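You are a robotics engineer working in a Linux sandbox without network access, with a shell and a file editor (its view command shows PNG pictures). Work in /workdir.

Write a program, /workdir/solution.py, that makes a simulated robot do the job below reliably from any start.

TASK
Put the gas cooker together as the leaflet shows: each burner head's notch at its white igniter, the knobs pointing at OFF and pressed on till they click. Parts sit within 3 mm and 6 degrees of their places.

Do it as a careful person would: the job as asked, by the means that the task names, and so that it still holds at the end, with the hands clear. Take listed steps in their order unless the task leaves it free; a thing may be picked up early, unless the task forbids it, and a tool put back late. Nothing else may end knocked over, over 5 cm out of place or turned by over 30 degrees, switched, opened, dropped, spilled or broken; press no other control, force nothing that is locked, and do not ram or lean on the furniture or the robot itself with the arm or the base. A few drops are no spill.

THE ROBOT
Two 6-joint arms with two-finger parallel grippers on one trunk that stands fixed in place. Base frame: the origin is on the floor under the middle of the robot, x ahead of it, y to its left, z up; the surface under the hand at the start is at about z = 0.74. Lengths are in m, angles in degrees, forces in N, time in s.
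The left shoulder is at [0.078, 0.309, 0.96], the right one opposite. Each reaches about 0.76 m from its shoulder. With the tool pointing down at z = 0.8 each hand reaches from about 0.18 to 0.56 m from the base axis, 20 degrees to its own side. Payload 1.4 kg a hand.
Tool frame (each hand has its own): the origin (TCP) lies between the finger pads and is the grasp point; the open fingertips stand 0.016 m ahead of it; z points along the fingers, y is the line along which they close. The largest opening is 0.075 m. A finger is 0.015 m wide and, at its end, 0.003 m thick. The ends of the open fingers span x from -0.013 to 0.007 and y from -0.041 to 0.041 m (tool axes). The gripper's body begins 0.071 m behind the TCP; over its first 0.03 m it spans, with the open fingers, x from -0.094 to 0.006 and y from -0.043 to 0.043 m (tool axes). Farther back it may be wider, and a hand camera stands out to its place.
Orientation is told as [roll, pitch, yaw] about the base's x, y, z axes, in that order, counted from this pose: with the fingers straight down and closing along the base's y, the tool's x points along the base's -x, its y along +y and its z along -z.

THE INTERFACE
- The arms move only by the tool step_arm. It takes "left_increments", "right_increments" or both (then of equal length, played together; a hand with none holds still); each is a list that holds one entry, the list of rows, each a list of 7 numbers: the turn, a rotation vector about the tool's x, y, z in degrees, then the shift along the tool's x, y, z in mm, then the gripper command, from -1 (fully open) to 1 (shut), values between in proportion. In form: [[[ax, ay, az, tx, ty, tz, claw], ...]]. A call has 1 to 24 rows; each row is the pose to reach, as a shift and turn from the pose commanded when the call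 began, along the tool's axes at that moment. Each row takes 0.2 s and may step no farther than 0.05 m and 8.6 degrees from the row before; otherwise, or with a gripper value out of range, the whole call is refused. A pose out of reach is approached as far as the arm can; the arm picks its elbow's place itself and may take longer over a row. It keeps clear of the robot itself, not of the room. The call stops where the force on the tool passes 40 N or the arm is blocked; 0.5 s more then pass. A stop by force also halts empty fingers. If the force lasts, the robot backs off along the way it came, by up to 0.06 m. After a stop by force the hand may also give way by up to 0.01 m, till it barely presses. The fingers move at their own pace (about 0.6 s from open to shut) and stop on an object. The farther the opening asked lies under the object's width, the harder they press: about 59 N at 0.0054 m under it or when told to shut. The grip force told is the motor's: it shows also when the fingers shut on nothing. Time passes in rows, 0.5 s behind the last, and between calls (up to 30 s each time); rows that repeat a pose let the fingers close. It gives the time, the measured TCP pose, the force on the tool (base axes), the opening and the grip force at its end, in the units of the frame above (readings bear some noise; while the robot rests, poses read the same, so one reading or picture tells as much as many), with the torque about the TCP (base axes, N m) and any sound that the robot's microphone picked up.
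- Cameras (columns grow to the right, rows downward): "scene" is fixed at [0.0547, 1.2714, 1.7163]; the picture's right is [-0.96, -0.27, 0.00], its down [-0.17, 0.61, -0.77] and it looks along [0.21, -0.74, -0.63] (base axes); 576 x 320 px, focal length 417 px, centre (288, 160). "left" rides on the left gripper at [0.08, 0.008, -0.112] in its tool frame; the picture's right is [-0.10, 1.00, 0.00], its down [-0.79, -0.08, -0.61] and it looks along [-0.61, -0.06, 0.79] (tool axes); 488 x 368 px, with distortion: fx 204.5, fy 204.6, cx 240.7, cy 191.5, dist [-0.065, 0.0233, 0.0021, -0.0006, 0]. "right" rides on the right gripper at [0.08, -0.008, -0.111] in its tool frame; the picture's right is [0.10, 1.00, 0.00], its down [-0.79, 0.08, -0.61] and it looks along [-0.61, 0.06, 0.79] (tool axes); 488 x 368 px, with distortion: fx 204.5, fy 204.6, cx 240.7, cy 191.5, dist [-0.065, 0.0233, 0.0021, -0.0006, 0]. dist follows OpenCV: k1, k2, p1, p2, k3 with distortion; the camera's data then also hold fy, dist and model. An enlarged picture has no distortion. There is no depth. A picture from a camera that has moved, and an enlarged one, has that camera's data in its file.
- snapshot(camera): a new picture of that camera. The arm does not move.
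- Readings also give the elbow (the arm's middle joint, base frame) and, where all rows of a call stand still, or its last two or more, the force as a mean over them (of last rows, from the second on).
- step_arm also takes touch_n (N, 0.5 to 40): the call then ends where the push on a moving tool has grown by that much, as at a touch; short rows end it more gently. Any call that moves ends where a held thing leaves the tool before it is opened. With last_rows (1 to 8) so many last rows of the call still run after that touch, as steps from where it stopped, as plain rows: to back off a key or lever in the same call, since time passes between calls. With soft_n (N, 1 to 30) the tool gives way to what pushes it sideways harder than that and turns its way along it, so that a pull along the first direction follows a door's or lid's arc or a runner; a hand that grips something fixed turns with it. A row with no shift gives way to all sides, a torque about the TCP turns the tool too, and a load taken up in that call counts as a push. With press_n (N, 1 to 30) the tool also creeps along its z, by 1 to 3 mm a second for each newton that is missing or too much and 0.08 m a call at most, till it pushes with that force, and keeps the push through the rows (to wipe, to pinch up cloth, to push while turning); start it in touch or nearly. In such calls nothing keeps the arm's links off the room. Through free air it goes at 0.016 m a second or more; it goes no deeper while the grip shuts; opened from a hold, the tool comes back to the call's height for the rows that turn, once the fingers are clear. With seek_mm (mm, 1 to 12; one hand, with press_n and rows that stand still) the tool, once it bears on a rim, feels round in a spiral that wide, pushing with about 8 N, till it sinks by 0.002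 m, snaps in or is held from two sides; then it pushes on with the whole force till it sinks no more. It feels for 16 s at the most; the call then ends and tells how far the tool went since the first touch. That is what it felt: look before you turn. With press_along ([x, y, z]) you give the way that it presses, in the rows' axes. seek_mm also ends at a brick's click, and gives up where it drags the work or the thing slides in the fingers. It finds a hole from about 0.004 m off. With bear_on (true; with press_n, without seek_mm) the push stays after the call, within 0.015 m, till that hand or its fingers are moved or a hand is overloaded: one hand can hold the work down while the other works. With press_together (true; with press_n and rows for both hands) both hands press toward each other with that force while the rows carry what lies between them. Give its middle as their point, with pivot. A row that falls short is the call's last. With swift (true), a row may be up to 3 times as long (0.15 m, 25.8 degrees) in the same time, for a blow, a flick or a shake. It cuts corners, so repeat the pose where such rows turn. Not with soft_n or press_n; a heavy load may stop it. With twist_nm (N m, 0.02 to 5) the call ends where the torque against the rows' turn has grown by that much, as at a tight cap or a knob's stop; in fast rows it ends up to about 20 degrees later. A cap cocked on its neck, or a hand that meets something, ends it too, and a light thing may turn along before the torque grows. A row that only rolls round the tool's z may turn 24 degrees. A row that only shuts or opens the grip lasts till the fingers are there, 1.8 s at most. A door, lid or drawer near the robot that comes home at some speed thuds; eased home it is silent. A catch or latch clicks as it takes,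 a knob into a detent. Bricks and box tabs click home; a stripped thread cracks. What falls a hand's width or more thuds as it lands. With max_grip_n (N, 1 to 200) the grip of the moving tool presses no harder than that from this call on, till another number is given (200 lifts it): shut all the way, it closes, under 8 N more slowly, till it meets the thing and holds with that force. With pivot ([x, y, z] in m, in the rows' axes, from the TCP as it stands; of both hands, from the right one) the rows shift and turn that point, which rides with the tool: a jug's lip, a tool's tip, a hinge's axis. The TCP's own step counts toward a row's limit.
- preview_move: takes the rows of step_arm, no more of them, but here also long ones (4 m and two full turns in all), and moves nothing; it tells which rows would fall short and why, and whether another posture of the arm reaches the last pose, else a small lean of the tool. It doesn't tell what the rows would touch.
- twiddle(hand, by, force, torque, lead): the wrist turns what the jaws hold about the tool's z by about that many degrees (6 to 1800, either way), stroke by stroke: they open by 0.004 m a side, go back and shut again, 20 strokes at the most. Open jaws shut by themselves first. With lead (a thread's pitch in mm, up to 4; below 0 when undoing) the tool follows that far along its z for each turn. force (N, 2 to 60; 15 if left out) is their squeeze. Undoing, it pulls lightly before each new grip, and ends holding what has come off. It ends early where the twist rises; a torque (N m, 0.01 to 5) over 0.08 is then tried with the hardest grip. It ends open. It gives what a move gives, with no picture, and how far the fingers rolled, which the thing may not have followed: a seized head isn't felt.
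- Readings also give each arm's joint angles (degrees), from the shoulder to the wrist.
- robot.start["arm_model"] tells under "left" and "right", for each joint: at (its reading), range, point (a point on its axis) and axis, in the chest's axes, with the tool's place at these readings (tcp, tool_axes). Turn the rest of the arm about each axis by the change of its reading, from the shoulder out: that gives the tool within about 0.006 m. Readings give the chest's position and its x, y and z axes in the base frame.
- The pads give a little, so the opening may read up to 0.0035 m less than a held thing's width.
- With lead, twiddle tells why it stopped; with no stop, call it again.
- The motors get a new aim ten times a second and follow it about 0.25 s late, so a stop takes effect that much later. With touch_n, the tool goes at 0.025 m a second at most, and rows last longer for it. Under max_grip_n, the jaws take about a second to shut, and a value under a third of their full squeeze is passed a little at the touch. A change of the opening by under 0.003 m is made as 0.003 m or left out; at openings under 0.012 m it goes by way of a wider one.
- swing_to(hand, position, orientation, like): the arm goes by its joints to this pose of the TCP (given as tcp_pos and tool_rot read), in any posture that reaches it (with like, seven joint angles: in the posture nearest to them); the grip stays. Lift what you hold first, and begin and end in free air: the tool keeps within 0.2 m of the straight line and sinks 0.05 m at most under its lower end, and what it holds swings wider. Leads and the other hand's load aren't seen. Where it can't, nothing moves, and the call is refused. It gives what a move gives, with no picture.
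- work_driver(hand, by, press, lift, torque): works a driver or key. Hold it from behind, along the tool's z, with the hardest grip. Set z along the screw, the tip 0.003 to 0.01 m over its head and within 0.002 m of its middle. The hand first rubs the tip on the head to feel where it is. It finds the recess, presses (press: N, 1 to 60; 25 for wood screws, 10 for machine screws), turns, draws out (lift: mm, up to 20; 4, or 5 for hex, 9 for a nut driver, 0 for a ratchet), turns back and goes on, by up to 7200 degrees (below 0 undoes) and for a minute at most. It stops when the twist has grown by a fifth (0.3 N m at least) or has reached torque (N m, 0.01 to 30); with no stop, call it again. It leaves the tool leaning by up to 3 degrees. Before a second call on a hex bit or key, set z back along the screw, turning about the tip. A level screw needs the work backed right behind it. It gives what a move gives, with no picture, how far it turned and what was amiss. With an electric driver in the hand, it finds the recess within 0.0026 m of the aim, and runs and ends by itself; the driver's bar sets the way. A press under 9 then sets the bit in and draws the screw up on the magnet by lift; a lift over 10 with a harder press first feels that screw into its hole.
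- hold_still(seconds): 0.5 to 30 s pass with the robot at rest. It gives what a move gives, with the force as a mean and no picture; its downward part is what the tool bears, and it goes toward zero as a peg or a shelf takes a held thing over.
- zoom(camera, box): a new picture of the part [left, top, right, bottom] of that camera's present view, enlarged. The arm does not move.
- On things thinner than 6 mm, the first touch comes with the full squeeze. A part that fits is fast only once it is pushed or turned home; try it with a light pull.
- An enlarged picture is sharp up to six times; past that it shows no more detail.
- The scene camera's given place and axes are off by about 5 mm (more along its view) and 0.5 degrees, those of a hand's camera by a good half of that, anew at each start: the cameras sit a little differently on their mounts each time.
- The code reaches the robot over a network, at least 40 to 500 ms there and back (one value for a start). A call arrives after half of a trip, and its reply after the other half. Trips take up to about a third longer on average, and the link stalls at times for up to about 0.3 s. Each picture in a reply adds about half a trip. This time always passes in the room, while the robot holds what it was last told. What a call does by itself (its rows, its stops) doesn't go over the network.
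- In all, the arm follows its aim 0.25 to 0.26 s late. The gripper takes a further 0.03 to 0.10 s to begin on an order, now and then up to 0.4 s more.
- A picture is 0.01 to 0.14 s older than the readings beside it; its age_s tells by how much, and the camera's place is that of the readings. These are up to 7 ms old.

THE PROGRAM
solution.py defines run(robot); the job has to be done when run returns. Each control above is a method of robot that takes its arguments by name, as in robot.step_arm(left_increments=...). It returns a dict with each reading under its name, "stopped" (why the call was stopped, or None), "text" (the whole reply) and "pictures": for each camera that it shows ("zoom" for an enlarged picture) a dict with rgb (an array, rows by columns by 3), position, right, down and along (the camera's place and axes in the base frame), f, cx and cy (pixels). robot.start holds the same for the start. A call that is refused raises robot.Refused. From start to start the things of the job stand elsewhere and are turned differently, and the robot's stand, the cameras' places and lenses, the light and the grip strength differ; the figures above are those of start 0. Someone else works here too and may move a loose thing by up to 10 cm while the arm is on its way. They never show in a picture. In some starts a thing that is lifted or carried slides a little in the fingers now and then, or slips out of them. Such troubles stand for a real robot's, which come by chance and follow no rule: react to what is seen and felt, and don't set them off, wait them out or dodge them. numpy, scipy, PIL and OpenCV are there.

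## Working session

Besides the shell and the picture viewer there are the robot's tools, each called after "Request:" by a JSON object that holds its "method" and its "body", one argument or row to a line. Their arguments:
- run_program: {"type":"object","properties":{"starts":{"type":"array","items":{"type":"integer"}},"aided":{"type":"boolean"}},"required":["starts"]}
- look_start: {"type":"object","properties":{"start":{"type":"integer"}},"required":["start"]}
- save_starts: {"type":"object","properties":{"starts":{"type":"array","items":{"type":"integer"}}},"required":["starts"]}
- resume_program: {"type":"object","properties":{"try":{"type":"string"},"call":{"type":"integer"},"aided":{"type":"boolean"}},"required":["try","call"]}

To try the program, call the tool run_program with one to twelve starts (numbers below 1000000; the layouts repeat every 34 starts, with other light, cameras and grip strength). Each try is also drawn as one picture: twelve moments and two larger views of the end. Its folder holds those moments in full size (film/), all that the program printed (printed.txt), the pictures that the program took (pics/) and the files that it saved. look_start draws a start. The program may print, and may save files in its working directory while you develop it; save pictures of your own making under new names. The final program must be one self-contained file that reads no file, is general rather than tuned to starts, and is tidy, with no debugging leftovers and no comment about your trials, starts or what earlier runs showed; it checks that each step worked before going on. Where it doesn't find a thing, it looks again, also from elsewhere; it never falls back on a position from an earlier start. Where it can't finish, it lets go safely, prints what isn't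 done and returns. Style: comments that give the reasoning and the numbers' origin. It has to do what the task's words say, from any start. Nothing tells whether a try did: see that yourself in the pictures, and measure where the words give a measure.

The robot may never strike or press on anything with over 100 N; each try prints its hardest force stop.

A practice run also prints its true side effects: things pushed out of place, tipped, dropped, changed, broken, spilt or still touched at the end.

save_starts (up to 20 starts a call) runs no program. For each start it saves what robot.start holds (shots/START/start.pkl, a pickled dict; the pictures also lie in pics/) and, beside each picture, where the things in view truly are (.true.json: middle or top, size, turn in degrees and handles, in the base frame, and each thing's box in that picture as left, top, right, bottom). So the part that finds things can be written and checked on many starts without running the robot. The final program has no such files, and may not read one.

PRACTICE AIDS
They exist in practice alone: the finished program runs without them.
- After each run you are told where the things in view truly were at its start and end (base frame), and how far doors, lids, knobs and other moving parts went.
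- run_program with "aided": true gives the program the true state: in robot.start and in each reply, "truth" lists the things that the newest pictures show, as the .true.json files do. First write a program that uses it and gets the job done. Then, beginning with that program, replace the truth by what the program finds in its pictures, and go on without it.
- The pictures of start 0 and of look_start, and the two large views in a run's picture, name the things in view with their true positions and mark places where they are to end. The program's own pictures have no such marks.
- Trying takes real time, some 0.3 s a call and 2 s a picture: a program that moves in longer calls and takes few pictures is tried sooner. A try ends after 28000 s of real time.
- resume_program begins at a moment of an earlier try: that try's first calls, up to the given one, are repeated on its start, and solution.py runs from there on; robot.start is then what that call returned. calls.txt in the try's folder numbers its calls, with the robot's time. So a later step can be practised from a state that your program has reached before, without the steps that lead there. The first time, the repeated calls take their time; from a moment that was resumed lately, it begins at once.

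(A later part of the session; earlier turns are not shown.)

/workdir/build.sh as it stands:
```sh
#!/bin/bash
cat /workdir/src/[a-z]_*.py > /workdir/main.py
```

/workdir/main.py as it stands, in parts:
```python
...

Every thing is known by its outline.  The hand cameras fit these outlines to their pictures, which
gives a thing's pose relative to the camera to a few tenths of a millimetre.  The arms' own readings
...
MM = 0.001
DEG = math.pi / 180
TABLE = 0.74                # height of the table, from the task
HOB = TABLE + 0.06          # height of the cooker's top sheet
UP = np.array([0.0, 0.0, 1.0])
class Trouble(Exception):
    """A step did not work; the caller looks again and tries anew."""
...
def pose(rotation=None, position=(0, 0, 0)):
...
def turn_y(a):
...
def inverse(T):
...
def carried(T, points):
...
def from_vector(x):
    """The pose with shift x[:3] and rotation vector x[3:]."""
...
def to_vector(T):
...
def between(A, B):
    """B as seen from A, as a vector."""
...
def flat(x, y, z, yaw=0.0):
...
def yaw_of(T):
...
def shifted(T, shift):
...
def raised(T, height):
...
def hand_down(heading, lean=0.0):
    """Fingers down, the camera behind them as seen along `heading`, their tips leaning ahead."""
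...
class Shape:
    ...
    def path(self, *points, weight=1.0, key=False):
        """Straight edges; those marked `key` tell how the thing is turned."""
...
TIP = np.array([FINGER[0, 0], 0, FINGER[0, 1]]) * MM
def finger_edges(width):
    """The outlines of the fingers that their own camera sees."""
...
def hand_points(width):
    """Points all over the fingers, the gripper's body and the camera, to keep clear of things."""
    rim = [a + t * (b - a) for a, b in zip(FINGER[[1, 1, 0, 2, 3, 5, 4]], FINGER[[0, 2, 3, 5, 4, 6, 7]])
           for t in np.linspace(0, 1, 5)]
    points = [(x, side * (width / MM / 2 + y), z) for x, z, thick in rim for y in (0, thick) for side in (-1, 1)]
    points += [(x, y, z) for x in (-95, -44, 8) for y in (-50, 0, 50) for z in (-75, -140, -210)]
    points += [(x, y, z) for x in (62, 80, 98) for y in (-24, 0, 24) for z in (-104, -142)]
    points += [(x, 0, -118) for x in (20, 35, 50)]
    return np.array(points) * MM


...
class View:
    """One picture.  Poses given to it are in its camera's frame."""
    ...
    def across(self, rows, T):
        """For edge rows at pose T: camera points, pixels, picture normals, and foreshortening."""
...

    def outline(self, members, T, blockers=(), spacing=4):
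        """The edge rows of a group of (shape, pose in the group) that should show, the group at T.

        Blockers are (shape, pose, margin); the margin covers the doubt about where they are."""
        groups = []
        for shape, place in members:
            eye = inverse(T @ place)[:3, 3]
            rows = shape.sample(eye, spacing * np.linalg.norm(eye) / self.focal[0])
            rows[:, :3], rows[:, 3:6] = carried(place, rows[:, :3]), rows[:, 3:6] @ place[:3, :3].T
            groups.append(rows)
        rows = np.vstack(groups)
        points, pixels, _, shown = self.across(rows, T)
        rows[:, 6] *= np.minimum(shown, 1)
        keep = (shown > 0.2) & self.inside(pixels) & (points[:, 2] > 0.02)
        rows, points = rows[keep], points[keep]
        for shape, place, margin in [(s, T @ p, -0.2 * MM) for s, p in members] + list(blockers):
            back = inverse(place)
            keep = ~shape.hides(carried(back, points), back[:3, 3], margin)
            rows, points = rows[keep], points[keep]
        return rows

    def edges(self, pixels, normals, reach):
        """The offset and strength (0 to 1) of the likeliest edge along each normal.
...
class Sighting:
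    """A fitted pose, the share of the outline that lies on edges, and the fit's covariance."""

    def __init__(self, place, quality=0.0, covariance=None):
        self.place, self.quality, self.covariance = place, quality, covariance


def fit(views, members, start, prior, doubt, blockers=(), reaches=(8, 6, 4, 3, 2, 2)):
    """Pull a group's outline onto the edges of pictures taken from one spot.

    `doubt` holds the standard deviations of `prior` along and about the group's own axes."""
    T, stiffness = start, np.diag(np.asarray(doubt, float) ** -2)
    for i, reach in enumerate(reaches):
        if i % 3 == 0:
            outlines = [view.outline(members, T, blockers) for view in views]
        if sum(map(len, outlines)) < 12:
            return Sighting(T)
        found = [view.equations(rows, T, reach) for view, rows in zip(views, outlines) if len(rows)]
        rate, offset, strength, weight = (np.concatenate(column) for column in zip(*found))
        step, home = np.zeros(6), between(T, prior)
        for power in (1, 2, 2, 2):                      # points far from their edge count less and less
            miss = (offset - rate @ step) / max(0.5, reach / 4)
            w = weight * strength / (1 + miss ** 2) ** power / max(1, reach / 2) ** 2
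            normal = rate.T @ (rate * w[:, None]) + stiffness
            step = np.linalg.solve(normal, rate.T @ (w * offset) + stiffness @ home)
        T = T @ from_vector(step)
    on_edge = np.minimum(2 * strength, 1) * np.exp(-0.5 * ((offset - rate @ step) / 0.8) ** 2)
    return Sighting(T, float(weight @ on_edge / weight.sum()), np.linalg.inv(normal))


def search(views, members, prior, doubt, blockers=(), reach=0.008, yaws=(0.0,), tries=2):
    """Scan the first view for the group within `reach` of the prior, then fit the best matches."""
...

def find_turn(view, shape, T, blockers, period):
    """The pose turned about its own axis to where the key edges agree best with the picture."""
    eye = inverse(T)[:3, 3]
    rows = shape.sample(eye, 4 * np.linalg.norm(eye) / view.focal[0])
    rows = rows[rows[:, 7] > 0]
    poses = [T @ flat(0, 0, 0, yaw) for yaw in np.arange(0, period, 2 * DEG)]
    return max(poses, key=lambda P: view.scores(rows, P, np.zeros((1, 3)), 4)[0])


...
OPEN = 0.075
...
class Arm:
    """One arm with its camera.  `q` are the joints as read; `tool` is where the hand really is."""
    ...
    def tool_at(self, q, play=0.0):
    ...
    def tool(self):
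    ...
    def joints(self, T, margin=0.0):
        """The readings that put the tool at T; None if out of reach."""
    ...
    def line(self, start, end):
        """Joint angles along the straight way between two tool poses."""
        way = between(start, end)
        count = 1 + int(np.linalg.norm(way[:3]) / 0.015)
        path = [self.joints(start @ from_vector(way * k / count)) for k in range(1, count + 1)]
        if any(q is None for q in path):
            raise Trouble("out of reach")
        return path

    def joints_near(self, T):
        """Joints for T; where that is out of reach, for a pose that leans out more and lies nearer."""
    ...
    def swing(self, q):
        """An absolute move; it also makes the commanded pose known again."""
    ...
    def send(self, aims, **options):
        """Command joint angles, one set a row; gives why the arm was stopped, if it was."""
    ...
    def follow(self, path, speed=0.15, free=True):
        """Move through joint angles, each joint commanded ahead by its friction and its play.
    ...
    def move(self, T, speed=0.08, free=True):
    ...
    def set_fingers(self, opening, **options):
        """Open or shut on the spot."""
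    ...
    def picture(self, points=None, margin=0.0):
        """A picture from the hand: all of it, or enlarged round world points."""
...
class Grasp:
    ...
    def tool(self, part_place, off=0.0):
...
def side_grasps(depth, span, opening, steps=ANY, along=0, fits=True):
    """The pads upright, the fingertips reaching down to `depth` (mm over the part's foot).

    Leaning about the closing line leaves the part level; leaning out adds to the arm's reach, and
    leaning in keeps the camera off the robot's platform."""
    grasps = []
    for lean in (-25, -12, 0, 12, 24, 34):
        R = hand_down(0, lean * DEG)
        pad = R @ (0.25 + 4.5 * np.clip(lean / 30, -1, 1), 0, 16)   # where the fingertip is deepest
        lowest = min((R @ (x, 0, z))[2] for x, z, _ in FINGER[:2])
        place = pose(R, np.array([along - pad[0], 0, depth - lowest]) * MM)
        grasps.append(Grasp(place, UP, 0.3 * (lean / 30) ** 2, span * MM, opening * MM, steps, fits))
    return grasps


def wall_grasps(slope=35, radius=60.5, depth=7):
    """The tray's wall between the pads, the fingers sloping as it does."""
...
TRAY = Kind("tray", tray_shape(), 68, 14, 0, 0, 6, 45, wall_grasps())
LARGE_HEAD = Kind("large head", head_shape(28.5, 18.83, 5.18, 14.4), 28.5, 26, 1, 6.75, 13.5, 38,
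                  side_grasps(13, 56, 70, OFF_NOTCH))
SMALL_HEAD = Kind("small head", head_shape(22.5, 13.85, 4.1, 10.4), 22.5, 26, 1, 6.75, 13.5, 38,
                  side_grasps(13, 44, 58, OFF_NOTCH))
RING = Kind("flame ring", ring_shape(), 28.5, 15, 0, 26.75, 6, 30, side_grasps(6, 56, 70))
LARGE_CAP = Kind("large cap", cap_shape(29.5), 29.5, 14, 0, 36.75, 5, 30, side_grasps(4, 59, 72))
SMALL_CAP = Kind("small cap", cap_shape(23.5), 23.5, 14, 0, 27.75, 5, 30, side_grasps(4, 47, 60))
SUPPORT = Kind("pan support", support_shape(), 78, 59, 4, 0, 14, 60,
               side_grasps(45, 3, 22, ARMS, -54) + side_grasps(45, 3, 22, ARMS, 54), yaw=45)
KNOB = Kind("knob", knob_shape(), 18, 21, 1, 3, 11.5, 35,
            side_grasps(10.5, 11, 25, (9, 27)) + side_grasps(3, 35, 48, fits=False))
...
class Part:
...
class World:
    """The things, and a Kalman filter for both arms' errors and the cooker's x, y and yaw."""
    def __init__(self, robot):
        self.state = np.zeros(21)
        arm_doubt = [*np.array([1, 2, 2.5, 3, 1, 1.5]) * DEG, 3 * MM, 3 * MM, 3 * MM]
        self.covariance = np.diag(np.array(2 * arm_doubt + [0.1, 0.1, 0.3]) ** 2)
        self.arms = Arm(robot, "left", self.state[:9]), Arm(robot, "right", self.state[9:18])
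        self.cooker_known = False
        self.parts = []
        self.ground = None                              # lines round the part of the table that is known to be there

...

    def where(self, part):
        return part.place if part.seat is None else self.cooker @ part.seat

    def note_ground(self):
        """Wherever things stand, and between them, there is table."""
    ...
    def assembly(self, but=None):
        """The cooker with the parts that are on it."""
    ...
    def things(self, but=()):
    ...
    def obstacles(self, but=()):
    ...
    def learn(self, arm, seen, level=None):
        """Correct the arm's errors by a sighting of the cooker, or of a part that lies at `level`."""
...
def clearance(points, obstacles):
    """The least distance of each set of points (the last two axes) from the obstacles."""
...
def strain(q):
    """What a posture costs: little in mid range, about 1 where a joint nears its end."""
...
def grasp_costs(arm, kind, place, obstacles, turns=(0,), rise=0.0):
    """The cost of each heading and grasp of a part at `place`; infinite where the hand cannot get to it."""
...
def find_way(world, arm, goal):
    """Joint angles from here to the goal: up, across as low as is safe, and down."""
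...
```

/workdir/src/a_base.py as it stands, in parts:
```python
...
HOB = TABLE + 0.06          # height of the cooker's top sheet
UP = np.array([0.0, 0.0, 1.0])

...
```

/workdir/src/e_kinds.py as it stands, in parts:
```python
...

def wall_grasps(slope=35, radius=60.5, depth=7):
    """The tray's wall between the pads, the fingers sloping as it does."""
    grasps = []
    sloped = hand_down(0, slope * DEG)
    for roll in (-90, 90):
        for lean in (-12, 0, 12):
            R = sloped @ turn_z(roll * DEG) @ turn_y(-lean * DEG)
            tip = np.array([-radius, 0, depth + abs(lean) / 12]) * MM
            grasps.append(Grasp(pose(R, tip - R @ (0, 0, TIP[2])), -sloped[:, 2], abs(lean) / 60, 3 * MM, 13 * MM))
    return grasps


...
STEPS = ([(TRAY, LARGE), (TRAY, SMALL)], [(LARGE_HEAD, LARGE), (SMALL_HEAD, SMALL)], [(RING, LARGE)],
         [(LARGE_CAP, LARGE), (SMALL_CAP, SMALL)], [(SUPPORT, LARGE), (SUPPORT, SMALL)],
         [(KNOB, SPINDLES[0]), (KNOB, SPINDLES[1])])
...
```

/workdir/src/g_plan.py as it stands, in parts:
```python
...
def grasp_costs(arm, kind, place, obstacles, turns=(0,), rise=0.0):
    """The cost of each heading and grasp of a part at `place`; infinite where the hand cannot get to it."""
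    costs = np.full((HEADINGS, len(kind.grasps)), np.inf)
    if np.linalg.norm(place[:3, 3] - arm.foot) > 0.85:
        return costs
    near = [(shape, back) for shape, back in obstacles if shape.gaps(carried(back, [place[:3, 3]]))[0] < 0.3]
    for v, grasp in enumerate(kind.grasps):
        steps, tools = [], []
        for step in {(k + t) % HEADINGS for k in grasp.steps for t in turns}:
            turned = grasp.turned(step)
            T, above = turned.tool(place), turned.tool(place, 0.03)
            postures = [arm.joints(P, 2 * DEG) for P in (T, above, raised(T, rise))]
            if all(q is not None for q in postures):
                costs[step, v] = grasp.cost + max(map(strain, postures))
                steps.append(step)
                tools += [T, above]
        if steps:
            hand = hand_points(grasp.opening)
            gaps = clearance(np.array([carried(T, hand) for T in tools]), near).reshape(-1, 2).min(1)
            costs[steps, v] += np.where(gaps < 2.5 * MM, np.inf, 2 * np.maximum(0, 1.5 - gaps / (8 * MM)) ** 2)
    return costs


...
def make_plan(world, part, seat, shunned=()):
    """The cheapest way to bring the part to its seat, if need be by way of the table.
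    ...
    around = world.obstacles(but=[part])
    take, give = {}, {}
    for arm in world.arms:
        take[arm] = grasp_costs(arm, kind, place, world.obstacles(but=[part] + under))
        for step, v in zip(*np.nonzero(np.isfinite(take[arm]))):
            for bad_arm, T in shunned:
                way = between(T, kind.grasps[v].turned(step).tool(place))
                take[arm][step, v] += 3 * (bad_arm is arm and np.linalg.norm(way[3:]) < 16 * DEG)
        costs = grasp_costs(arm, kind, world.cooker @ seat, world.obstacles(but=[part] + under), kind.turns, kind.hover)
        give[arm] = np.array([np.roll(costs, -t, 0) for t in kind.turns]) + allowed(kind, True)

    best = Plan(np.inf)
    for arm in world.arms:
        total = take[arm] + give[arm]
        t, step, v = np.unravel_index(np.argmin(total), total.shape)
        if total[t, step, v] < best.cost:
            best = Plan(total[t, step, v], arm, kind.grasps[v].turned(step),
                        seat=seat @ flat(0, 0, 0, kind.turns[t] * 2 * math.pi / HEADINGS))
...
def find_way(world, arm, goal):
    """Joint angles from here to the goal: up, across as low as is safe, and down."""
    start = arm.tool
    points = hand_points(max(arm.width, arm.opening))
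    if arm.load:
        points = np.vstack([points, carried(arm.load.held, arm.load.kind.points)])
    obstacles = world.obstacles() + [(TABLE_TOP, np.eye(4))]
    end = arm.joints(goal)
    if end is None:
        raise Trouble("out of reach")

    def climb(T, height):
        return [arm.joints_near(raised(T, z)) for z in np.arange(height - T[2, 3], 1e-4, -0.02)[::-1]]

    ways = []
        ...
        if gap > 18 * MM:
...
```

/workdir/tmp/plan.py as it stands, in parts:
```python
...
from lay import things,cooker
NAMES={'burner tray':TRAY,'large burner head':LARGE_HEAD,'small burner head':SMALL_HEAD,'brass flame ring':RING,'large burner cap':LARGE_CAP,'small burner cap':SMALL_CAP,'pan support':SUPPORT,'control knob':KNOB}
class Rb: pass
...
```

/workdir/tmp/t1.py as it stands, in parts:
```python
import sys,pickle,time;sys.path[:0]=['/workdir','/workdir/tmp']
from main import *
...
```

```bash
cd /workdir; python - <<'E'
import re
def sub(f,a,b):
    s=open(f).read(); assert s.count(a)==1,(f,a,s.count(a)); open(f,'w').write(s.replace(a,b))
# hand points: real camera box
sub('src/b_shapes.py',"points += [(x, y, z) for x in (62, 80, 98) for y in (-24, 0, 24) for z in (-104, -142)]",
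 "points += [(x, y, z) for x, z in ((91, -103), (106, -123), (84, -140), (69, -120)) for y in (-30, 0, 30)]")
sub('src/c_vision.py','''    """A fitted pose, the share of the outline that lies on edges, and the fit's covariance."""

    def __init__(self, place, quality=0.0, covariance=None):
        self.place, self.quality, self.covariance = place, quality, covariance
''','''    """A fitted pose, the shares of the outline and of its key edges that lie on edges, and the covariance."""

    def __init__(self, place, quality=0.0, keyed=0.0, covariance=None):
        self.place, self.quality, self.keyed, self.covariance = place, quality, keyed, covariance
''')
sub('src/c_vision.py','''    return Sighting(T, float(weight @ on_edge / weight.sum()), np.linalg.inv(normal))''',
'''    key = weight * np.vstack(outlines)[:, 7]
    return Sighting(T, weight @ on_edge / weight.sum(), key @ on_edge / (key.sum() + 3), np.linalg.inv(normal))''')
sub('src/c_vision.py','def find_turn(view, shape, T, blockers, period):','def find_turn(view, shape, T, period):')
s=open('src/c_vision.py').read().rstrip('\n')+'''


def locate(view, kind, prior, doubt, blockers, reach, turn_known=True):
    """Find a part within `reach` of the prior, and how it is turned."""
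    seen = search([view], kind.members, prior, doubt, blockers, reach)
    if kind.folds and not (turn_known and seen.keyed > 0.5):
        T = find_turn(view, kind.shape, seen.place, 2 * math.pi / kind.folds)
        if to_vector(inverse(prior) @ T)[5] > math.pi / kind.folds:
            T = T @ flat(0, 0, 0, -2 * math.pi / kind.folds)
        turned = fit([view], kind.members, T, T, doubt, blockers)
        if turned.keyed > seen.keyed + 0.15 * turn_known:
            return turned
    return seen


'''
open('src/c_vision.py','w').write(s)
sub('src/e_kinds.py','for lean in (-25, -12, 0, 12, 24, 34):','for lean in (-25, -12, 0, 12, 24, 34, 42, 48):')
sub('src/d_arm.py','''        path = [self.joints(start @ from_vector(way * k / count)) for k in range(1, count + 1)]
        if any(q is None for q in path):
            raise Trouble("out of reach")
        return path
''','''        if self.joints(end) is None:
            raise Trouble("out of reach")
        return [self.joints_near(start @ from_vector(way * k / count)) for k in range(1, count + 1)]
''')
E
cat > src/h_eyes.py <<'E'
# ---------------------------------------------------------------- looking

GOOD = 0.45             # share of an outline that has to lie on edges; a wrong match gets about 0.3
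HIGH_UP = TABLE + 0.25  # hands at this height pass over everything


def levelled(T):
    return flat(*T[:3, 3], yaw_of(T))


class Eyes:
    """Finds things.  Poses come back in the room as the looking arm reckons it, so that its own
    errors drop out of the short move that follows."""

    def __init__(self, robot, world):
        self.robot, self.world = robot, world

    def face(self, arm, target, height=HIGH_UP, swivel=0.0):
        """Bring the target into the part of the picture that the fingers leave free."""
        heading = math.atan2(target[1] - arm.foot[1], target[0] - arm.foot[0]) + swivel
        options = []
        for lean in np.arange(-16, 60, 4) * DEG:
            R = hand_down(heading, lean)
            sight, eye = R @ turn_y(-16 * DEG) @ UP, R @ arm.mount[:3, 3]
            T = pose(R, target - sight * (target[2] - height - eye[2]) / sight[2] - eye)
            q = arm.joints(T, 2 * DEG)
            if q is not None and clearance(carried(T, hand_points(OPEN)), self.world.obstacles()) > 0.025:
                options.append((strain(q) + (lean + 0.2) ** 2, q))
        if not options:
            raise Trouble("no place to look from")
        arm.swing(min(options, key=lambda option: option[0])[1])

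    def set_mount(self, arm):
        """The fingers' outlines tell where the camera really sits; it is given to 3 mm and 0.3 degrees."""
        fingers, told = finger_edges(arm.width), inverse(arm.mount)
        views = [arm.picture()]
        for side in (-1, 1):
            views.append(arm.picture(carried(arm.tool, [(0, side * arm.width / 2, z) for z in (-0.02, 0.016)]), 0.012))
        doubt = [3 * MM] * 3 + [0.3 * DEG] * 3
        rough = fit(views[:1], [(fingers, np.eye(4))], told, told, doubt, (), (12, 10, 8, 6, 4, 3, 2, 2))
        seen = fit(views, [(fingers, np.eye(4))], rough.place, told, doubt)
        if seen.quality > 0.6:
            arm.mount = inverse(seen.place)
        return seen.quality > 0.6

    def scan_for_cooker(self, view, eye, middle, tilt, blockers=()):
        members = self.world.assembly()
        seen = search([view], members, inverse(eye) @ flat(*middle[:2], HOB), [0.05, 0.05, 0.01, tilt, tilt, 0.1],
                      blockers, 0.25, np.arange(0, 360, 5) * DEG, 10)
        other_way = search([view], members, seen.place @ flat(0, 0, 0, math.pi),
                           [0.02, 0.02, 0.01, tilt, tilt, 0.05], blockers, 0.03)
        return max(seen, other_way, key=lambda s: s.quality)

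    def find_cooker(self):
        """The scene camera hints where to look; a hand's camera has to confirm it."""
        world = self.world
        scene = View(self.robot.snapshot(camera="scene")["pictures"]["scene"])
        hint = scene.told @ self.scan_for_cooker(scene, scene.told, (0.5, 0.05), 1 * DEG).place
        for target in [hint[:3, 3]] + [np.array([x, y, HOB]) for x in (0.5, 0.4, 0.62) for y in (0.2, 0, -0.2, 0.4)]:
            arm = world.arms[int(target[1] < 0)]
            try:
                self.face(arm, target)
            except Trouble:
                continue
            seen = self.scan_for_cooker(arm.picture(), arm.eye, target, 4 * DEG, world.blockers(arm))
            if seen.quality > GOOD:
                world.put_cooker(arm.eye @ seen.place)
                world.learn(arm, seen)
                return arm
            self.rest(arm)
        raise Trouble("the cooker is not to be seen")

    def rest(self, arm):
        """High up at its own side, out of the other arm's way."""
        T = pose(hand_down(np.sign(arm.foot[1]) * 0.5), (0.27, 1.45 * arm.foot[1], HIGH_UP))
        if np.linalg.norm(arm.tool[:3, 3] - T[:3, 3]) > 0.03:
            arm.swing(arm.joints_near(T))

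    def see_cooker(self, arm, close_ups=()):
        world = self.world
        views = [arm.picture(), *close_ups]
        prior, angle = inverse(arm.eye) @ world.cooker, world.doubt(arm)
        shift = 2 * MM + angle * np.linalg.norm(prior[:3, 3])
        doubt = [shift] * 3 + [angle] * 3
        loose = [(p.kind.shape, p.place) for p in world.parts if p.seat is None and p.held is None]
        blockers, members = world.blockers(arm, loose), world.assembly()
        seen = search(views[:1], members, prior, doubt, blockers, 2.5 * shift, (0, -1.5 * angle, 1.5 * angle), 3)
        if seen.quality < GOOD:
            seen = search(views[:1], members, prior, doubt, blockers, 0.11, np.arange(-30, 31, 3) * DEG, 6)
            if seen.quality < GOOD:
                raise Trouble("the cooker is not seen clearly")
            if np.linalg.norm(between(prior, seen.place)[:3]) > 4 * shift:
                world.put_cooker(arm.eye @ seen.place)
        if close_ups:
            seen = fit(views, members, seen.place, seen.place, doubt, blockers)
        world.learn(arm, seen)
        return arm.eye @ seen.place

    def see_part(self, arm, part, reach=0.008):
        """The pose of a loose part that lies within `reach` of where it is expected; else None."""
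        world, kind = self.world, part.kind
        view = arm.picture(carried(part.place, kind.points), reach)
        angle = world.doubt(arm)
        seen = locate(view, kind, inverse(arm.eye) @ part.place, [reach, reach, 1.5 * MM, angle, angle, 0.1],
                      world.blockers(arm, world.things(but=[part])), reach)
        if seen.quality < GOOD or (kind.folds and seen.keyed < 0.3):
            return None
        T = arm.eye @ seen.place
        world.learn(arm, seen, flat(*T[:2, 3], TABLE, yaw_of(T)))
        T = arm.eye @ seen.place
        part.place = flat(*T[:2, 3], TABLE, yaw_of(T))
        return levelled(T)

    def see_load(self, arm):
        """Measure how the part sits in the fingers; gives the picture."""
        part = arm.load
        view = arm.picture(carried(arm.tool @ part.held, part.kind.points), 0.012)
        hand = self.world.blockers(arm)[:1]
        seen = locate(view, part.kind, inverse(arm.mount) @ part.held, [3 * MM] * 3 + [5 * DEG] * 3, hand, 0.008)
        if seen.quality < GOOD:
            raise Trouble("the load is not seen clearly")
        part.held = arm.mount @ seen.place
        return view

    def see_seated(self, arm, part):
        """Measure a part on the cooker; gives its pose in the cooker's frame, or None."""
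        world, kind = self.world, part.kind
        seat, part.seat = part.seat, None
        part.held = np.eye(4)
        try:
            view = arm.picture(carried(world.cooker @ seat, kind.points), 0.012)
            cooker = self.see_cooker(arm, [view])
        finally:
            part.seat, part.held = seat, None
        others = [(shape, inverse(arm.eye) @ cooker @ T, -0.3 * MM) for shape, T in world.assembly(but=part)]
        seen = locate(view, kind, inverse(arm.eye) @ cooker @ seat, [2 * MM] * 3 + [3 * DEG] * 3,
                      world.blockers(arm) + others, 0.008)
        return inverse(cooker) @ arm.eye @ seen.place if seen.quality > GOOD else None


E
python - <<'E'
def sub(f,a,b):
    s=open(f).read(); assert s.count(a)==1,(f,a,s.count(a)); open(f,'w').write(s.replace(a,b))
sub('/workdir/src/f_world.py','''    def where(self, part):''','''    def put_cooker(self, T):
        """Start the cooker's place anew."""
        self.state[18:] = *T[:2, 3], yaw_of(T)
        self.covariance[18:], self.covariance[:, 18:] = 0, 0
        self.covariance[18:, 18:] = np.diag([0.1, 0.1, 0.3]) ** 2
        self.cooker_known = True

    def where(self, part):''')
sub('/workdir/src/f_world.py','''np.diag(np.array(2 * arm_doubt + [0.1, 0.1, 0.3]) ** 2)''','''np.diag(np.array(2 * arm_doubt + [0, 0, 0]) ** 2)''')
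E
cat > harness.py <<'E'
"""Dev-only: logs every fit with an overlay picture."""
import sys,pickle,time,inspect,os
sys.path[:0]=['/workdir','/workdir/tmp']
import main
from main import *
np.set_printoptions(precision=2,suppress=True,linewidth=200)
NAMES={'burner tray':TRAY,'large burner head':LARGE_HEAD,'small burner head':SMALL_HEAD,'brass flame ring':RING,'large burner cap':LARGE_CAP,'small burner cap':SMALL_CAP,'pan support':SUPPORT,'control knob':KNOB}
LOG=[];N=[0];LAST=[None]
def v6(x): return '[%.1f %.1f %.1f|%.1f %.1f %.1f]'%(*(x[:3]/MM),*(x[3:]/DEG))
_init=View.__init__
def init(self,p): _init(self,p);self.pic={k:v for k,v in p.items()}
View.__init__=init
def overlay(view,members,T,blockers,name):
    im=cv2.resize(np.ascontiguousarray(view.pic['rgb'][...,::-1]),None,fx=1,fy=1)
    rows=view.outline(members,T,blockers,6)
    if len(rows):
        _,px,nm,_=view.across(rows,T);o,s=view.edges(px,nm,2)
        for p,oo,ss in zip(px,o,s): im[int(p[1]+.5),int(p[0]+.5)]=(0,255,0) if ss>.25 and abs(oo)<1 else (0,0,255)
    cv2.putText(im,name,(3,12),0,.45,(0,255,255),1)
    os.makedirs('ov',exist_ok=True);cv2.imwrite('ov/%s.png'%name.split()[0],im)
depth=[0]
def wrap(fn,name):
    def f(*a,**k):
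        depth[0]+=1
        try: s=fn(*a,**k)
        finally: depth[0]-=1
        if depth[0]==0:
            b=inspect.signature(fn).bind(*a,**k);b.apply_defaults();A=b.arguments
            views=A.get('views') or [A['view']];members=A.get('members') or A['kind'].members
            who=sys._getframe(1).f_code.co_name;N[0]+=1
            tag='%03d_%s %s q%.2f k%.2f'%(N[0],who,A['kind'].name if 'kind' in A else '',s.quality,s.keyed)
            if not (who=='see_cooker' and name=='search' and s.quality>.55) and who not in QUIET: print('    ',tag,v6(between(A['prior'],s.place)))
            overlay(views[-1],members,s.place,A['blockers'],tag)
            LOG.append(dict(n=N[0],who=who,kind=A['kind'].name if 'kind' in A else None,pics=[v.pic for v in views],place=s.place,prior=A['prior'],members=members,blockers=A['blockers'],quality=s.quality,keyed=s.keyed,cov=s.covariance,doubt=A['doubt'],
               arms=[dict(q=a.q.copy(),play=a.play,mount=a.mount,eye=a.eye,width=a.width) for a in LAST[0].arms] if LAST[0] else None,cooker=LAST[0].cooker))
        return s
    return f
QUIET=set()
for n in('fit','search','locate'): setattr(main,n,wrap(getattr(main,n),n))
_w=World.__init__
def winit(self,robot): _w(self,robot);LAST[0]=self
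World.__init__=winit
_note=Arm.note
def note(self,reply):
    _note(self,reply)
    t=reply.get('text','')
    extra=[l for l in t.split('\n') if l and not l.startswith(('time:','left_','right_','chest'))]
    if hasattr(self,'lens') and (reply.get('stopped') or any(w in t.lower() for w in('click','thud','crack','sound','heard'))): print('    !!',reply.get('time'),reply.get('stopped'),[e[:200] for e in extra])
Arm.note=note
def truth_parts(world,robot):
    T=robot.start['truth']
    world.parts=[Part(NAMES[t['name']],flat(*t['centre'][:2],TABLE,t['yaw']*DEG+NAMES[t['name']].yaw)) for t in T if t['name'] in NAMES]
    world.note_ground()
def logged(body):
    def run(robot):
        out=open('out.txt','w',buffering=1);old=sys.stdout;sys.stdout=out;t0=time.time()
        try: body(robot)
        except BaseException:
            import traceback;traceback.print_exc(file=out);print('EXC',traceback.format_exc()[-300:],file=old)
        finally:
            print('real %.0fs'%(time.time()-t0));sys.stdout=old;pickle.dump(LOG,open('log.pkl','wb'))
    return run
E
cat > solution.py <<'E'
import sys
sys.path.insert(0,'/workdir')
from harness import *
def prep(robot):
    w=World(robot);e=Eyes(robot,w)
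    for a in w.arms: e.rest(a)
    for a in w.arms: e.set_mount(a)
    first=e.find_cooker()
    for a in sorted(w.arms,key=lambda a:a is not first):
        for sw,h in((0,HIGH_UP),(.5,.94),(-.5,.94)):
            try: e.face(a,w.cooker[:3,3],h,sw);e.see_cooker(a)
            except Trouble as t: print('T',t)
            print(a.name,a.error[:6]/DEG,a.error[6:]/MM,w.state[18:20]/MM,w.state[20]/DEG,w.doubt(a)/DEG)
        e.rest(a)
    truth_parts(w,robot)
    return w,e
@logged
def run(robot):
    w,e=prep(robot)
    print([t for t in robot.start['truth'] if 'cooker' in t['name']][0])
    arm=w.arms[0];part=max([p for p in w.parts if p.kind is TRAY],key=lambda p:p.place[1,3])
    for slope,radius,dep in((35,60.5,7),(0,63.5,8),(20,61.5,7),(42,60,6.5)):
        TRAY.grasps=wall_grasps(slope,radius,dep)
        c=grasp_costs(arm,TRAY,part.place,w.obstacles(but=[part]));k,v=np.unravel_index(np.argmin(c),c.shape);g=TRAY.grasps[v].turned(k)
        print('slope',slope,c.min(),k,v)
        arm.opening=OPEN
        arm.follow(find_way(w,arm,raised(g.tool(part.place,.02),.05)),.25)
        P=e.see_part(arm,part,.02);print(P[:3,3]/MM)
        arm.set_fingers(g.opening);arm.move(g.tool(P,.018))
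        P=e.see_part(arm,part);print(P[:3,3]/MM)
        arm.move(g.tool(P),.04,False);print('at',v6(between(g.tool(P),arm.tool)))
        e.see_part(arm,part)
        arm.set_fingers(0);print('width',arm.width/MM,arm.reply['left_grip_force'])
        part.held=H=inverse(g.place);arm.load=part;T=arm.tool
        for z in(0,.02,.05):
            if z: arm.move(raised(T,z),.06)
            try: e.see_load(arm)
            except Trouble as t: print(t)
            print(z,'held',v6(between(H,part.held)),'width',arm.width/MM,'lag',(arm.aim-arm.q)/DEG)
        arm.move(raised(T,.001),.06,False);arm.set_fingers(g.opening);arm.load=None;part.held=None
        arm.move(shifted(arm.tool,.03*g.back))
E
./build.sh; python -c "import harness"
```

```text
(no output)
```

Request:
{"method": "run_program", "body": {
  "starts": [2],
  "aided": true
}}

```text
start 2: the program ran to its end; ended at 92 s after 89 calls; force stops 0; side effects: none; picture: runs/011_start2/film.png
truly, at the start (base frame, m): gas cooker middle [0.559, 0.215, 0.786], turned -91.0 degrees; burner tray middle [0.386, 0.592, 0.747], turned 164.0 degrees; large burner head middle [0.31, -0.032, 0.753], turned 10.0 degrees; brass flame ring middle [0.325, 0.053, 0.747], turned 177.0 degrees; large burner cap middle [0.366, 0.431, 0.747], turned 173.0 degrees; pan support middle [0.596, 0.623, 0.77], turned 95.0 degrees; burner tray middle [0.449, -0.191, 0.747], turned -144.0 degrees; small burner head middle [0.335, 0.324, 0.753], turned 102.0 degrees; small burner cap middle [0.354, 0.132, 0.747], turned -100.0 degrees; pan support middle [0.674, -0.151, 0.77], turned 50.0 degrees; control knob middle [0.348, 0.202, 0.75], turned 95.0 degrees; control knob middle [0.374, 0.259, 0.75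], turned 179.0 degrees
truly, at the end (base frame, m): gas cooker middle [0.559, 0.215, 0.786], turned -91.0 degrees; burner tray middle [0.39, 0.63, 0.747], turned -173.0 degrees; large burner head middle [0.31, -0.032, 0.753], turned 10.0 degrees; brass flame ring middle [0.325, 0.053, 0.747], turned 177.0 degrees; large burner cap middle [0.366, 0.431, 0.747], turned 173.0 degrees; pan support middle [0.596, 0.623, 0.77], turned 95.0 degrees; burner tray middle [0.449, -0.191, 0.747], turned -144.0 degrees; small burner head middle [0.335, 0.324, 0.753], turned 102.0 degrees; small burner cap middle [0.354, 0.132, 0.747], turned -100.0 degrees; pan support middle [0.674, -0.151, 0.77], turned 50.0 degrees; control knob middle [0.348, 0.202, 0.75], turned 95.0 degrees; control knob middle [0.374, 0.259, 0.75], turned 179.0 degrees
```

```bash
cd /workdir; cat runs/011_start2/out.txt; ls runs/011_start2/ov | tr '\n' ' '
```

```text
     001_set_mount  q0.91 k0.00 [1.0 -0.3 -3.9|-0.1 0.1 0.0]
     002_set_mount  q0.73 k0.00 [1.1 -0.0 -4.0|0.0 0.5 0.3]
     003_set_mount  q0.94 k0.00 [-3.8 0.1 1.1|0.1 0.0 -0.0]
     004_set_mount  q0.77 k0.00 [-3.9 0.4 1.5|0.1 0.1 -0.2]
     005_scan_for_cooker  q0.55 k0.00 [52.3 177.8 0.1|-0.1 0.0 -91.6]
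     006_scan_for_cooker  q0.17 k0.00 [-0.4 -6.2 1.2|-0.1 -0.1 0.2]
     007_scan_for_cooker  q0.63 k0.00 [-6.1 3.3 -4.5|-2.2 1.7 -89.6]
     008_scan_for_cooker  q0.14 k0.00 [3.9 -6.4 0.2|0.3 1.8 -0.2]
left [ 0.11  0.15 -0.49 -1.97 -0.68  0.36] [-0.02 -0.   -0.28] [564.59 232.06] -89.8310096994529 0.9020873101596154
left [ 0.19  0.15 -0.39 -2.07 -0.54  0.83] [-0.02 -0.   -0.12] [564.98 231.38] -90.28140620374526 0.7754895688679471
left [ 0.23  0.1  -0.34 -2.18 -0.59  1.04] [-0.02 -0.   -0.17] [565.54 231.57] -90.42642320391728 0.7065507033221614
right [ 0.33  0.62 -0.64 -1.25  0.8  -2.03] [ 0.28  0.54 -0.02] [564.16 225.25] -91.27414048881936 1.0514441327803818
right [ 0.07  1.31 -1.76 -1.    0.75 -2.39] [ 0.4   0.42 -0.11] [564.06 227.63] -90.82652890381388 0.8540758700498916
right [ 0.24  1.69 -2.16 -1.08  0.91 -2.45] [ 0.1   0.18 -0.02] [565.04 229.14] -90.79260041615234 0.7264452430689714
{'name': 'gas cooker', 'centre': [0.559, 0.215, 0.786], 'size': [0.422, 0.25, 0.093], 'yaw': -91.0, 'tilt': 0, 'foot_top_z': [0.74, 0.833]}
slope 35 0.13832957755628983 26 4
     015_see_part tray q0.99 k0.00 [-6.0 -6.8 -0.5|-0.3 -0.3 -0.0]
[394.43 596.72 739.71]
     016_see_part tray q0.90 k0.00 [-1.1 -0.1 -0.7|-0.3 -0.2 -0.0]
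[393.49 595.78 739.74]
at [0.9 -1.7 -0.2|0.3 0.3 -0.0]
     017_see_part tray q0.89 k0.00 [1.0 0.3 -0.8|-0.2 -0.3 0.0]
width 3.7 55.2
     018_see_load tray q0.91 k0.00 [0.2 0.0 -1.5|1.1 -0.9 0.0]
0 held [0.2 0.0 -1.5|1.1 -0.9 0.0] width 3.7 lag [ 0.22  0.75 -0.41  0.14  0.23  0.32]
     019_see_load tray q0.56 k0.00 [3.1 3.5 -2.2|4.4 -2.1 0.0]
0.02 held [3.3 3.6 -3.6|5.6 -3.0 0.0] width 3.7 lag [ 0.   -1.13 -0.42  0.07 -0.2   0.1 ]
     020_see_load tray q0.93 k0.00 [-3.1 -2.4 -2.9|0.5 1.4 -0.0]
0.05 held [0.4 1.4 -6.9|6.1 -1.6 0.1] width 3.7 lag [-0.   -1.09 -0.73  0.03 -0.78  0.39]
slope 0 4.076315584637955e-05 32 4
     021_see_part tray q0.98 k0.00 [-4.4 -10.2 1.9|-0.1 -0.6 0.0]
[399.86 604.59 740.86]
     022_see_part tray q0.98 k0.00 [-0.1 -1.7 1.1|-0.4 -0.3 0.0]
[400.83 606.41 740.78]
at [-0.6 0.8 -0.6|-0.2 0.1 0.0]
     023_see_part tray q0.96 k0.00 [-0.3 -0.1 0.9|-0.4 -0.2 0.0]
width 0.0 42.7
     024_see_load tray q0.11 k0.00 [3.3 7.4 -0.7|-0.2 0.7 -0.0]
the load is not seen clearly
0 held [0.0 0.0 0.0|0.0 0.0 0.0] width 0.0 lag [ 0.19  1.61  0.48 -1.13 -0.33 -0.04]
     025_see_load tray q0.07 k0.00 [3.5 8.1 -0.7|-0.5 1.1 0.0]
the load is not seen clearly
0.02 held [0.0 0.0 0.0|0.0 0.0 0.0] width 0.0 lag [-0.   -1.61 -0.25  0.13 -0.1  -0.  ]
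     026_see_load tray q0.04 k0.00 [-2.8 6.6 0.3|0.2 1.1 -0.0]
the load is not seen clearly
0.05 held [0.0 0.0 0.0|0.0 0.0 0.0] width 0.0 lag [ 0.   -1.72  0.36  0.07 -0.18  0.1 ]
slope 20 0.05996208789666925 27 4
     027_see_part tray q0.98 k0.00 [16.3 10.6 0.4|-0.3 -0.1 -0.0]
[382.58 600.79 740.28]
     028_see_part tray q0.98 k0.00 [0.3 0.5 -0.5|-0.1 -0.1 -0.0]
[382.07 600.34 739.56]
at [0.6 -1.5 0.6|0.4 0.0 0.0]
     029_see_part tray q0.95 k0.00 [0.5 -0.1 -0.2|-0.1 -0.1 -0.0]
width 6.199999999999999 54.9
     030_see_load tray q0.73 k0.00 [3.6 1.1 -2.3|3.0 0.1 0.0]
0 held [3.6 1.1 -2.3|3.0 0.1 0.0] width 6.199999999999999 lag [ 0.17  0.8  -0.46  0.9   1.57 -0.12]
     031_see_load tray q0.17 k0.00 [4.5 7.2 0.0|3.9 1.7 0.0]
the load is not seen clearly
0.02 held [3.6 1.1 -2.3|3.0 0.1 0.0] width 4.3 lag [ 0.1  -0.9  -0.22  1.22  1.6  -0.1 ]
     032_see_load tray q0.14 k0.00 [1.0 9.0 0.4|2.7 1.7 0.0]
the load is not seen clearly
0.05 held [3.6 1.1 -2.3|3.0 0.1 0.0] width 4.3 lag [ 0.   -1.26 -0.95  0.56  0.1  -0.16]
slope 42 0.16954255459567086 25 4
     033_see_part tray q0.94 k0.00 [-1.9 -17.0 1.2|-0.3 -0.1 0.0]
[387.75 616.23 740.95]
     034_see_part tray q0.92 k0.00 [0.8 1.2 -0.6|-0.0 -0.2 0.0]
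[386.31 615.16 739.51]
at [0.2 1.0 -0.4|0.1 0.1 0.1]
     035_see_part tray q0.91 k0.00 [0.9 -0.5 -0.4|-0.0 -0.2 0.0]
width 3.7 55.3
     036_see_load tray q0.91 k0.00 [0.7 0.8 0.6|-0.4 -0.4 0.0]
0 held [0.7 0.8 0.6|-0.4 -0.4 0.0] width 3.7 lag [ 0.31  0.5   0.03 -0.61  0.55  0.31]
     037_see_load tray q0.93 k0.00 [-0.2 0.0 -0.1|0.1 -0.1 0.0]
0.02 held [0.5 0.8 0.5|-0.4 -0.5 0.0] width 3.7 lag [-0.   -1.08  0.42 -0.34 -0.   -0.  ]
     038_see_load tray q0.91 k0.00 [0.0 0.1 -0.0|0.1 -0.1 0.0]
0.05 held [0.5 0.9 0.4|-0.3 -0.6 0.0] width 3.7 lag [ 0.1  -1.1  -0.58 -0.38 -0.    0.1 ]
real 102s
001_set_mount.png 002_set_mount.png 003_set_mount.png 004_set_mount.png 005_scan_for_cooker.png 006_scan_for_cooker.png 007_scan_for_cooker.png 008_scan_for_cooker.png 009_see_cooker.png 010_see_cooker.png 011_see_cooker.png 012_see_cooker.png 013_see_cooker.png 014_see_cooker.png 015_see_part.png 016_see_part.png 017_see_part.png 018_see_load.png 019_see_load.png 020_see_load.png 021_see_part.png 022_see_part.png 023_see_part.png 024_see_load.png 025_see_load.png 026_see_load.png 027_see_part.png 028_see_part.png 029_see_part.png 030_see_load.png 031_see_load.png 032_see_load.png 033_see_part.png 034_see_part.png 035_see_part.png 036_see_load.png 037_see_load.png 038_see_load.png 
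```

```bash
cd /workdir; D=runs/011_start2/ov; python mont.py tmp/m.png 3 0.75 $D/002* $D/009* $D/013* $D/034* $D/035* $D/038*
```

```text
(no output)
```

View /workdir/tmp/m.png

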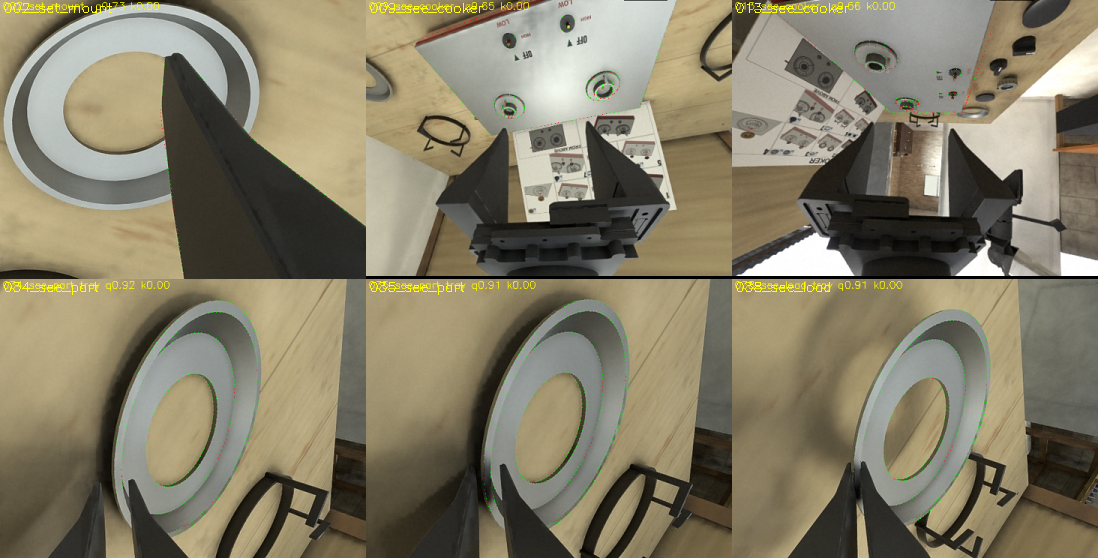

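```bash
cd /workdir; cat > tmp/sub.py <<'E'
def sub(f,a,b):
    f='/workdir/src/'+f if '/' not in f else f
    s=open(f).read(); assert s.count(a)==1,(f,a,s.count(a)); open(f,'w').write(s.replace(a,b))
def between_(f,a,b,new):
    """replace from the start of a up to (not including) b"""
    f='/workdir/src/'+f if '/' not in f else f
    s=open(f).read(); assert s.count(a)==1,(f,a,s.count(a)); i=s.index(a); j=s.index(b,i+1) if b else len(s); open(f,'w').write(s[:i]+new+s[j:])
E
PYTHONPATH=tmp python - <<'E'
from sub import *
sub('e_kinds.py','def wall_grasps(slope=35, radius=60.5, depth=7):','def wall_grasps(slope=41.5, radius=60.3, depth=7):')
sub('g_plan.py','''            gaps = clearance(np.array([carried(T, hand) for T in tools]), near).reshape(-1, 2).min(1)
''','''            points = np.array([carried(T, hand) for T in tools])
            points[..., 2] = np.maximum(points[..., 2], place[2, 3] + 0.012)    # tips may brush what it lies on
            gaps = clearance(points, near).reshape(-1, 2).min(1)
''')
sub('g_plan.py','''kind.turns, kind.hover)''','''kind.turns,
                            kind.entry + 0.01)''')
sub('g_plan.py','''    end = arm.joints(goal)
    if end is None:
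        raise Trouble("out of reach")
''','''    end = arm.joints_near(goal)
''')
s=open('src/g_plan.py').read().rstrip('\n')+'''


def rest(world, arm):
    """Take the hand high up to its own side, out of the other arm's way."""
    T = pose(hand_down(np.sign(arm.foot[1]) * 0.5), (0.27, 1.45 * arm.foot[1], HIGH_UP))
    if np.linalg.norm(arm.tool[:3, 3] - T[:3, 3]) > 0.04:
        arm.follow(find_way(world, arm, T), 0.25)


def travel(world, arm, goal):
    rest(world, world.arms[arm is world.arms[0]])
    arm.follow(find_way(world, arm, goal), 0.2 if arm.load else 0.25)


'''
open('src/g_plan.py','w').write(s)
sub('a_base.py','''UP = np.array''','''HIGH_UP = TABLE + 0.25      # hands at this height pass over everything
UP = np.array''')
sub('h_eyes.py','''HIGH_UP = TABLE + 0.25  # hands at this height pass over everything
''','')
between_('h_eyes.py','    def rest(self, arm):','    def see_cooker','')
sub('h_eyes.py','''            self.rest(arm)
''','')
sub('h_eyes.py','** 2, q))','** 2, T))')
sub('h_eyes.py','arm.swing(min(options, key=lambda option: option[0])[1])','travel(self.world, arm, min(options, key=lambda option: option[0])[1])')
E
cat > src/i_job.py <<'E'
# ---------------------------------------------------------------- the job

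class Job:
    def __init__(self, robot):
        self.world = World(robot)
        self.eyes = Eyes(robot, self.world)

    def look_round(self):
        world, eyes = self.world, self.eyes
        for arm in world.arms:
            rest(world, arm)
            eyes.set_mount(arm)
        first = eyes.find_cooker()
        for arm in sorted(world.arms, key=lambda a: a is not first):
            for swivel, height in ((0, HIGH_UP), (0.5, HIGH_UP - 0.05), (-0.5, HIGH_UP - 0.05)):
                try:
                    eyes.face(arm, world.cooker[:3, 3], height, swivel)
                    eyes.see_cooker(arm)
                except Trouble:
                    continue

    def over(self, arm, T):
        """The pose some way over T from which the wide open hand sees what is under it."""
        points, obstacles = hand_points(OPEN), self.world.obstacles()
        for height in np.arange(0.04, 0.2, 0.01):
            P = arm.tool_at(arm.joints_near(raised(T, height)))
            if clearance(carried(P, points), obstacles) > 0.012:
                return P
        raise Trouble("no room for the hand")

    def pick(self, part, arm, grasp):
        world, eyes, kind = self.world, self.eyes, part.kind
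        planned = world.where(part)
        # From this far off, the fingertips are 6 mm over the part's top.
        off = (kind.height + 6 * MM - carried(grasp.place, TIP)[2]) / grasp.back[2]
        arm.opening = OPEN
        travel(world, arm, self.over(arm, grasp.tool(planned, off)))
        for reach, back in ((0.02, off), (0.006, 0)):
            place = eyes.see_part(arm, part, reach)
            if place is None:
                raise Trouble(f"the {kind.name} is not where it was")
            if back:
                arm.set_fingers(grasp.opening)
            arm.move(grasp.tool(place, back), 0.08 if back else 0.04, free=back > 0)
        arm.set_fingers(0)
        print("   width %.1f for %.1f" % (arm.width / MM, grasp.span / MM))
        if abs(arm.width - grasp.span) > 4 * MM or arm.width < MM:
            raise Trouble(f"the fingers missed the {kind.name}")
        arm.load, part.held, part.seat = part, inverse(arm.tool) @ place, None
        arm.move(raised(arm.tool, 0.015), 0.05)
        eyes.see_load(arm)
        print("   held", (between(inverse(grasp.place), part.held) / ([MM] * 3 + [DEG] * 3)).round(1))

    def let_go(self, arm, grasp):
        part, arm.load = arm.load, None
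        part.held = None
        arm.set_fingers(grasp.opening)
        off = (part.kind.height + 6 * MM - carried(grasp.place, TIP)[2]) / grasp.back[2]
        back = (arm.tool @ inverse(grasp.place))[:3, :3] @ grasp.back
        arm.move(shifted(arm.tool, off * back), 0.06, free=False)

    def put_down(self, part, arm, grasp, spot):
        travel(self.world, arm, raised(spot, 0.02) @ inverse(part.held))
        self.eyes.see_load(arm)
        arm.move(raised(spot, -2 * MM) @ inverse(part.held), 0.04, free=False)
        part.place = spot
        self.let_go(arm, grasp)

    def put_on(self, part, arm, grasp, seat):
        world, eyes, kind = self.world, self.eyes, part.kind

        def look():
            home = eyes.see_cooker(arm, [eyes.see_load(arm)]) @ seat
            miss = between(home, arm.tool @ part.held)
            print("   miss", (miss / ([MM] * 3 + [DEG] * 3)).round(1))
            return home, miss

        def lower_to(height, speed=0.04, free=True):
            arm.move(raised(home, height) @ inverse(part.held), speed, free)

        travel(world, arm, raised(world.cooker @ seat, kind.hover) @ inverse(part.held))
        home, miss = look()
        lower_to(kind.entry + 0.009, 0.06)
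        home, miss = look()
        for _ in range(4):
            lower_to(kind.entry + 0.004)
            home, miss = look()
            if np.linalg.norm(miss[:2]) < 0.9 * MM and np.linalg.norm(miss[3:]) < 1.5 * DEG:
                break
        lower_to(-2 * MM, 0.025, free=False)
        home, miss = look()
        if kind is KNOB:
            for force in (15, 28):
                arm.send([arm.aim] * 15, press_n=force, press_along=(-arm.tool[2, :3]).tolist())
                print("   ", arm.reply["text"][-600:])
                arm.aim = None
                arm.swing(arm.q)
                home, miss = look()
        part.seat = seat
        self.let_go(arm, grasp)
        arm.follow([arm.joints(self.over(arm, raised(arm.tool, -0.015)))])
        arm.set_fingers(OPEN)
        found = eyes.see_seated(arm, part)
        if found is not None:
            print("   SEATED", kind.name, (between(seat, found) / ([MM] * 3 + [DEG] * 3)).round(2))

    def install(self, kind, at):
        world = self.world
        seat = flat(at[0] * MM, at[1] * MM, kind.seated, kind.yaw)
        part = max((p for p in world.parts if p.kind is kind and p.seat is None), key=lambda p: p.place[1, 3])
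        for _ in range(4):
            plan = make_plan(world, part, seat)
            if plan.arm is None:
                raise Trouble(f"no way to bring the {kind.name} to its seat")
            print(kind.name, plan.arm.name, "%.1f" % plan.cost, "t=%.0f" % plan.arm.reply["time"])
            self.pick(part, plan.arm, plan.grasp)
            if plan.spot is None:
                return self.put_on(part, plan.arm, plan.grasp, plan.seat)
            self.put_down(part, plan.arm, plan.grasp, plan.spot)

    def assemble(self):
        world = self.world
        for step in STEPS:
            for kind, at in sorted(step, key=lambda job: -carried(world.cooker, [job[1][0] * MM, 0, 0])[1]):
                self.install(kind, at)
        for arm in world.arms:
            rest(world, arm)
E
cat > solution.py <<'E'
import sys
sys.path.insert(0,'/workdir')
from harness import *
QUIET.update({'set_mount','scan_for_cooker'})
@logged
def run(robot):
    job=Job(robot);job.look_round();truth_parts(job.world,robot)
    job.assemble()
E
./build.sh; python -c "import harness"
```

```text
(no output)
```

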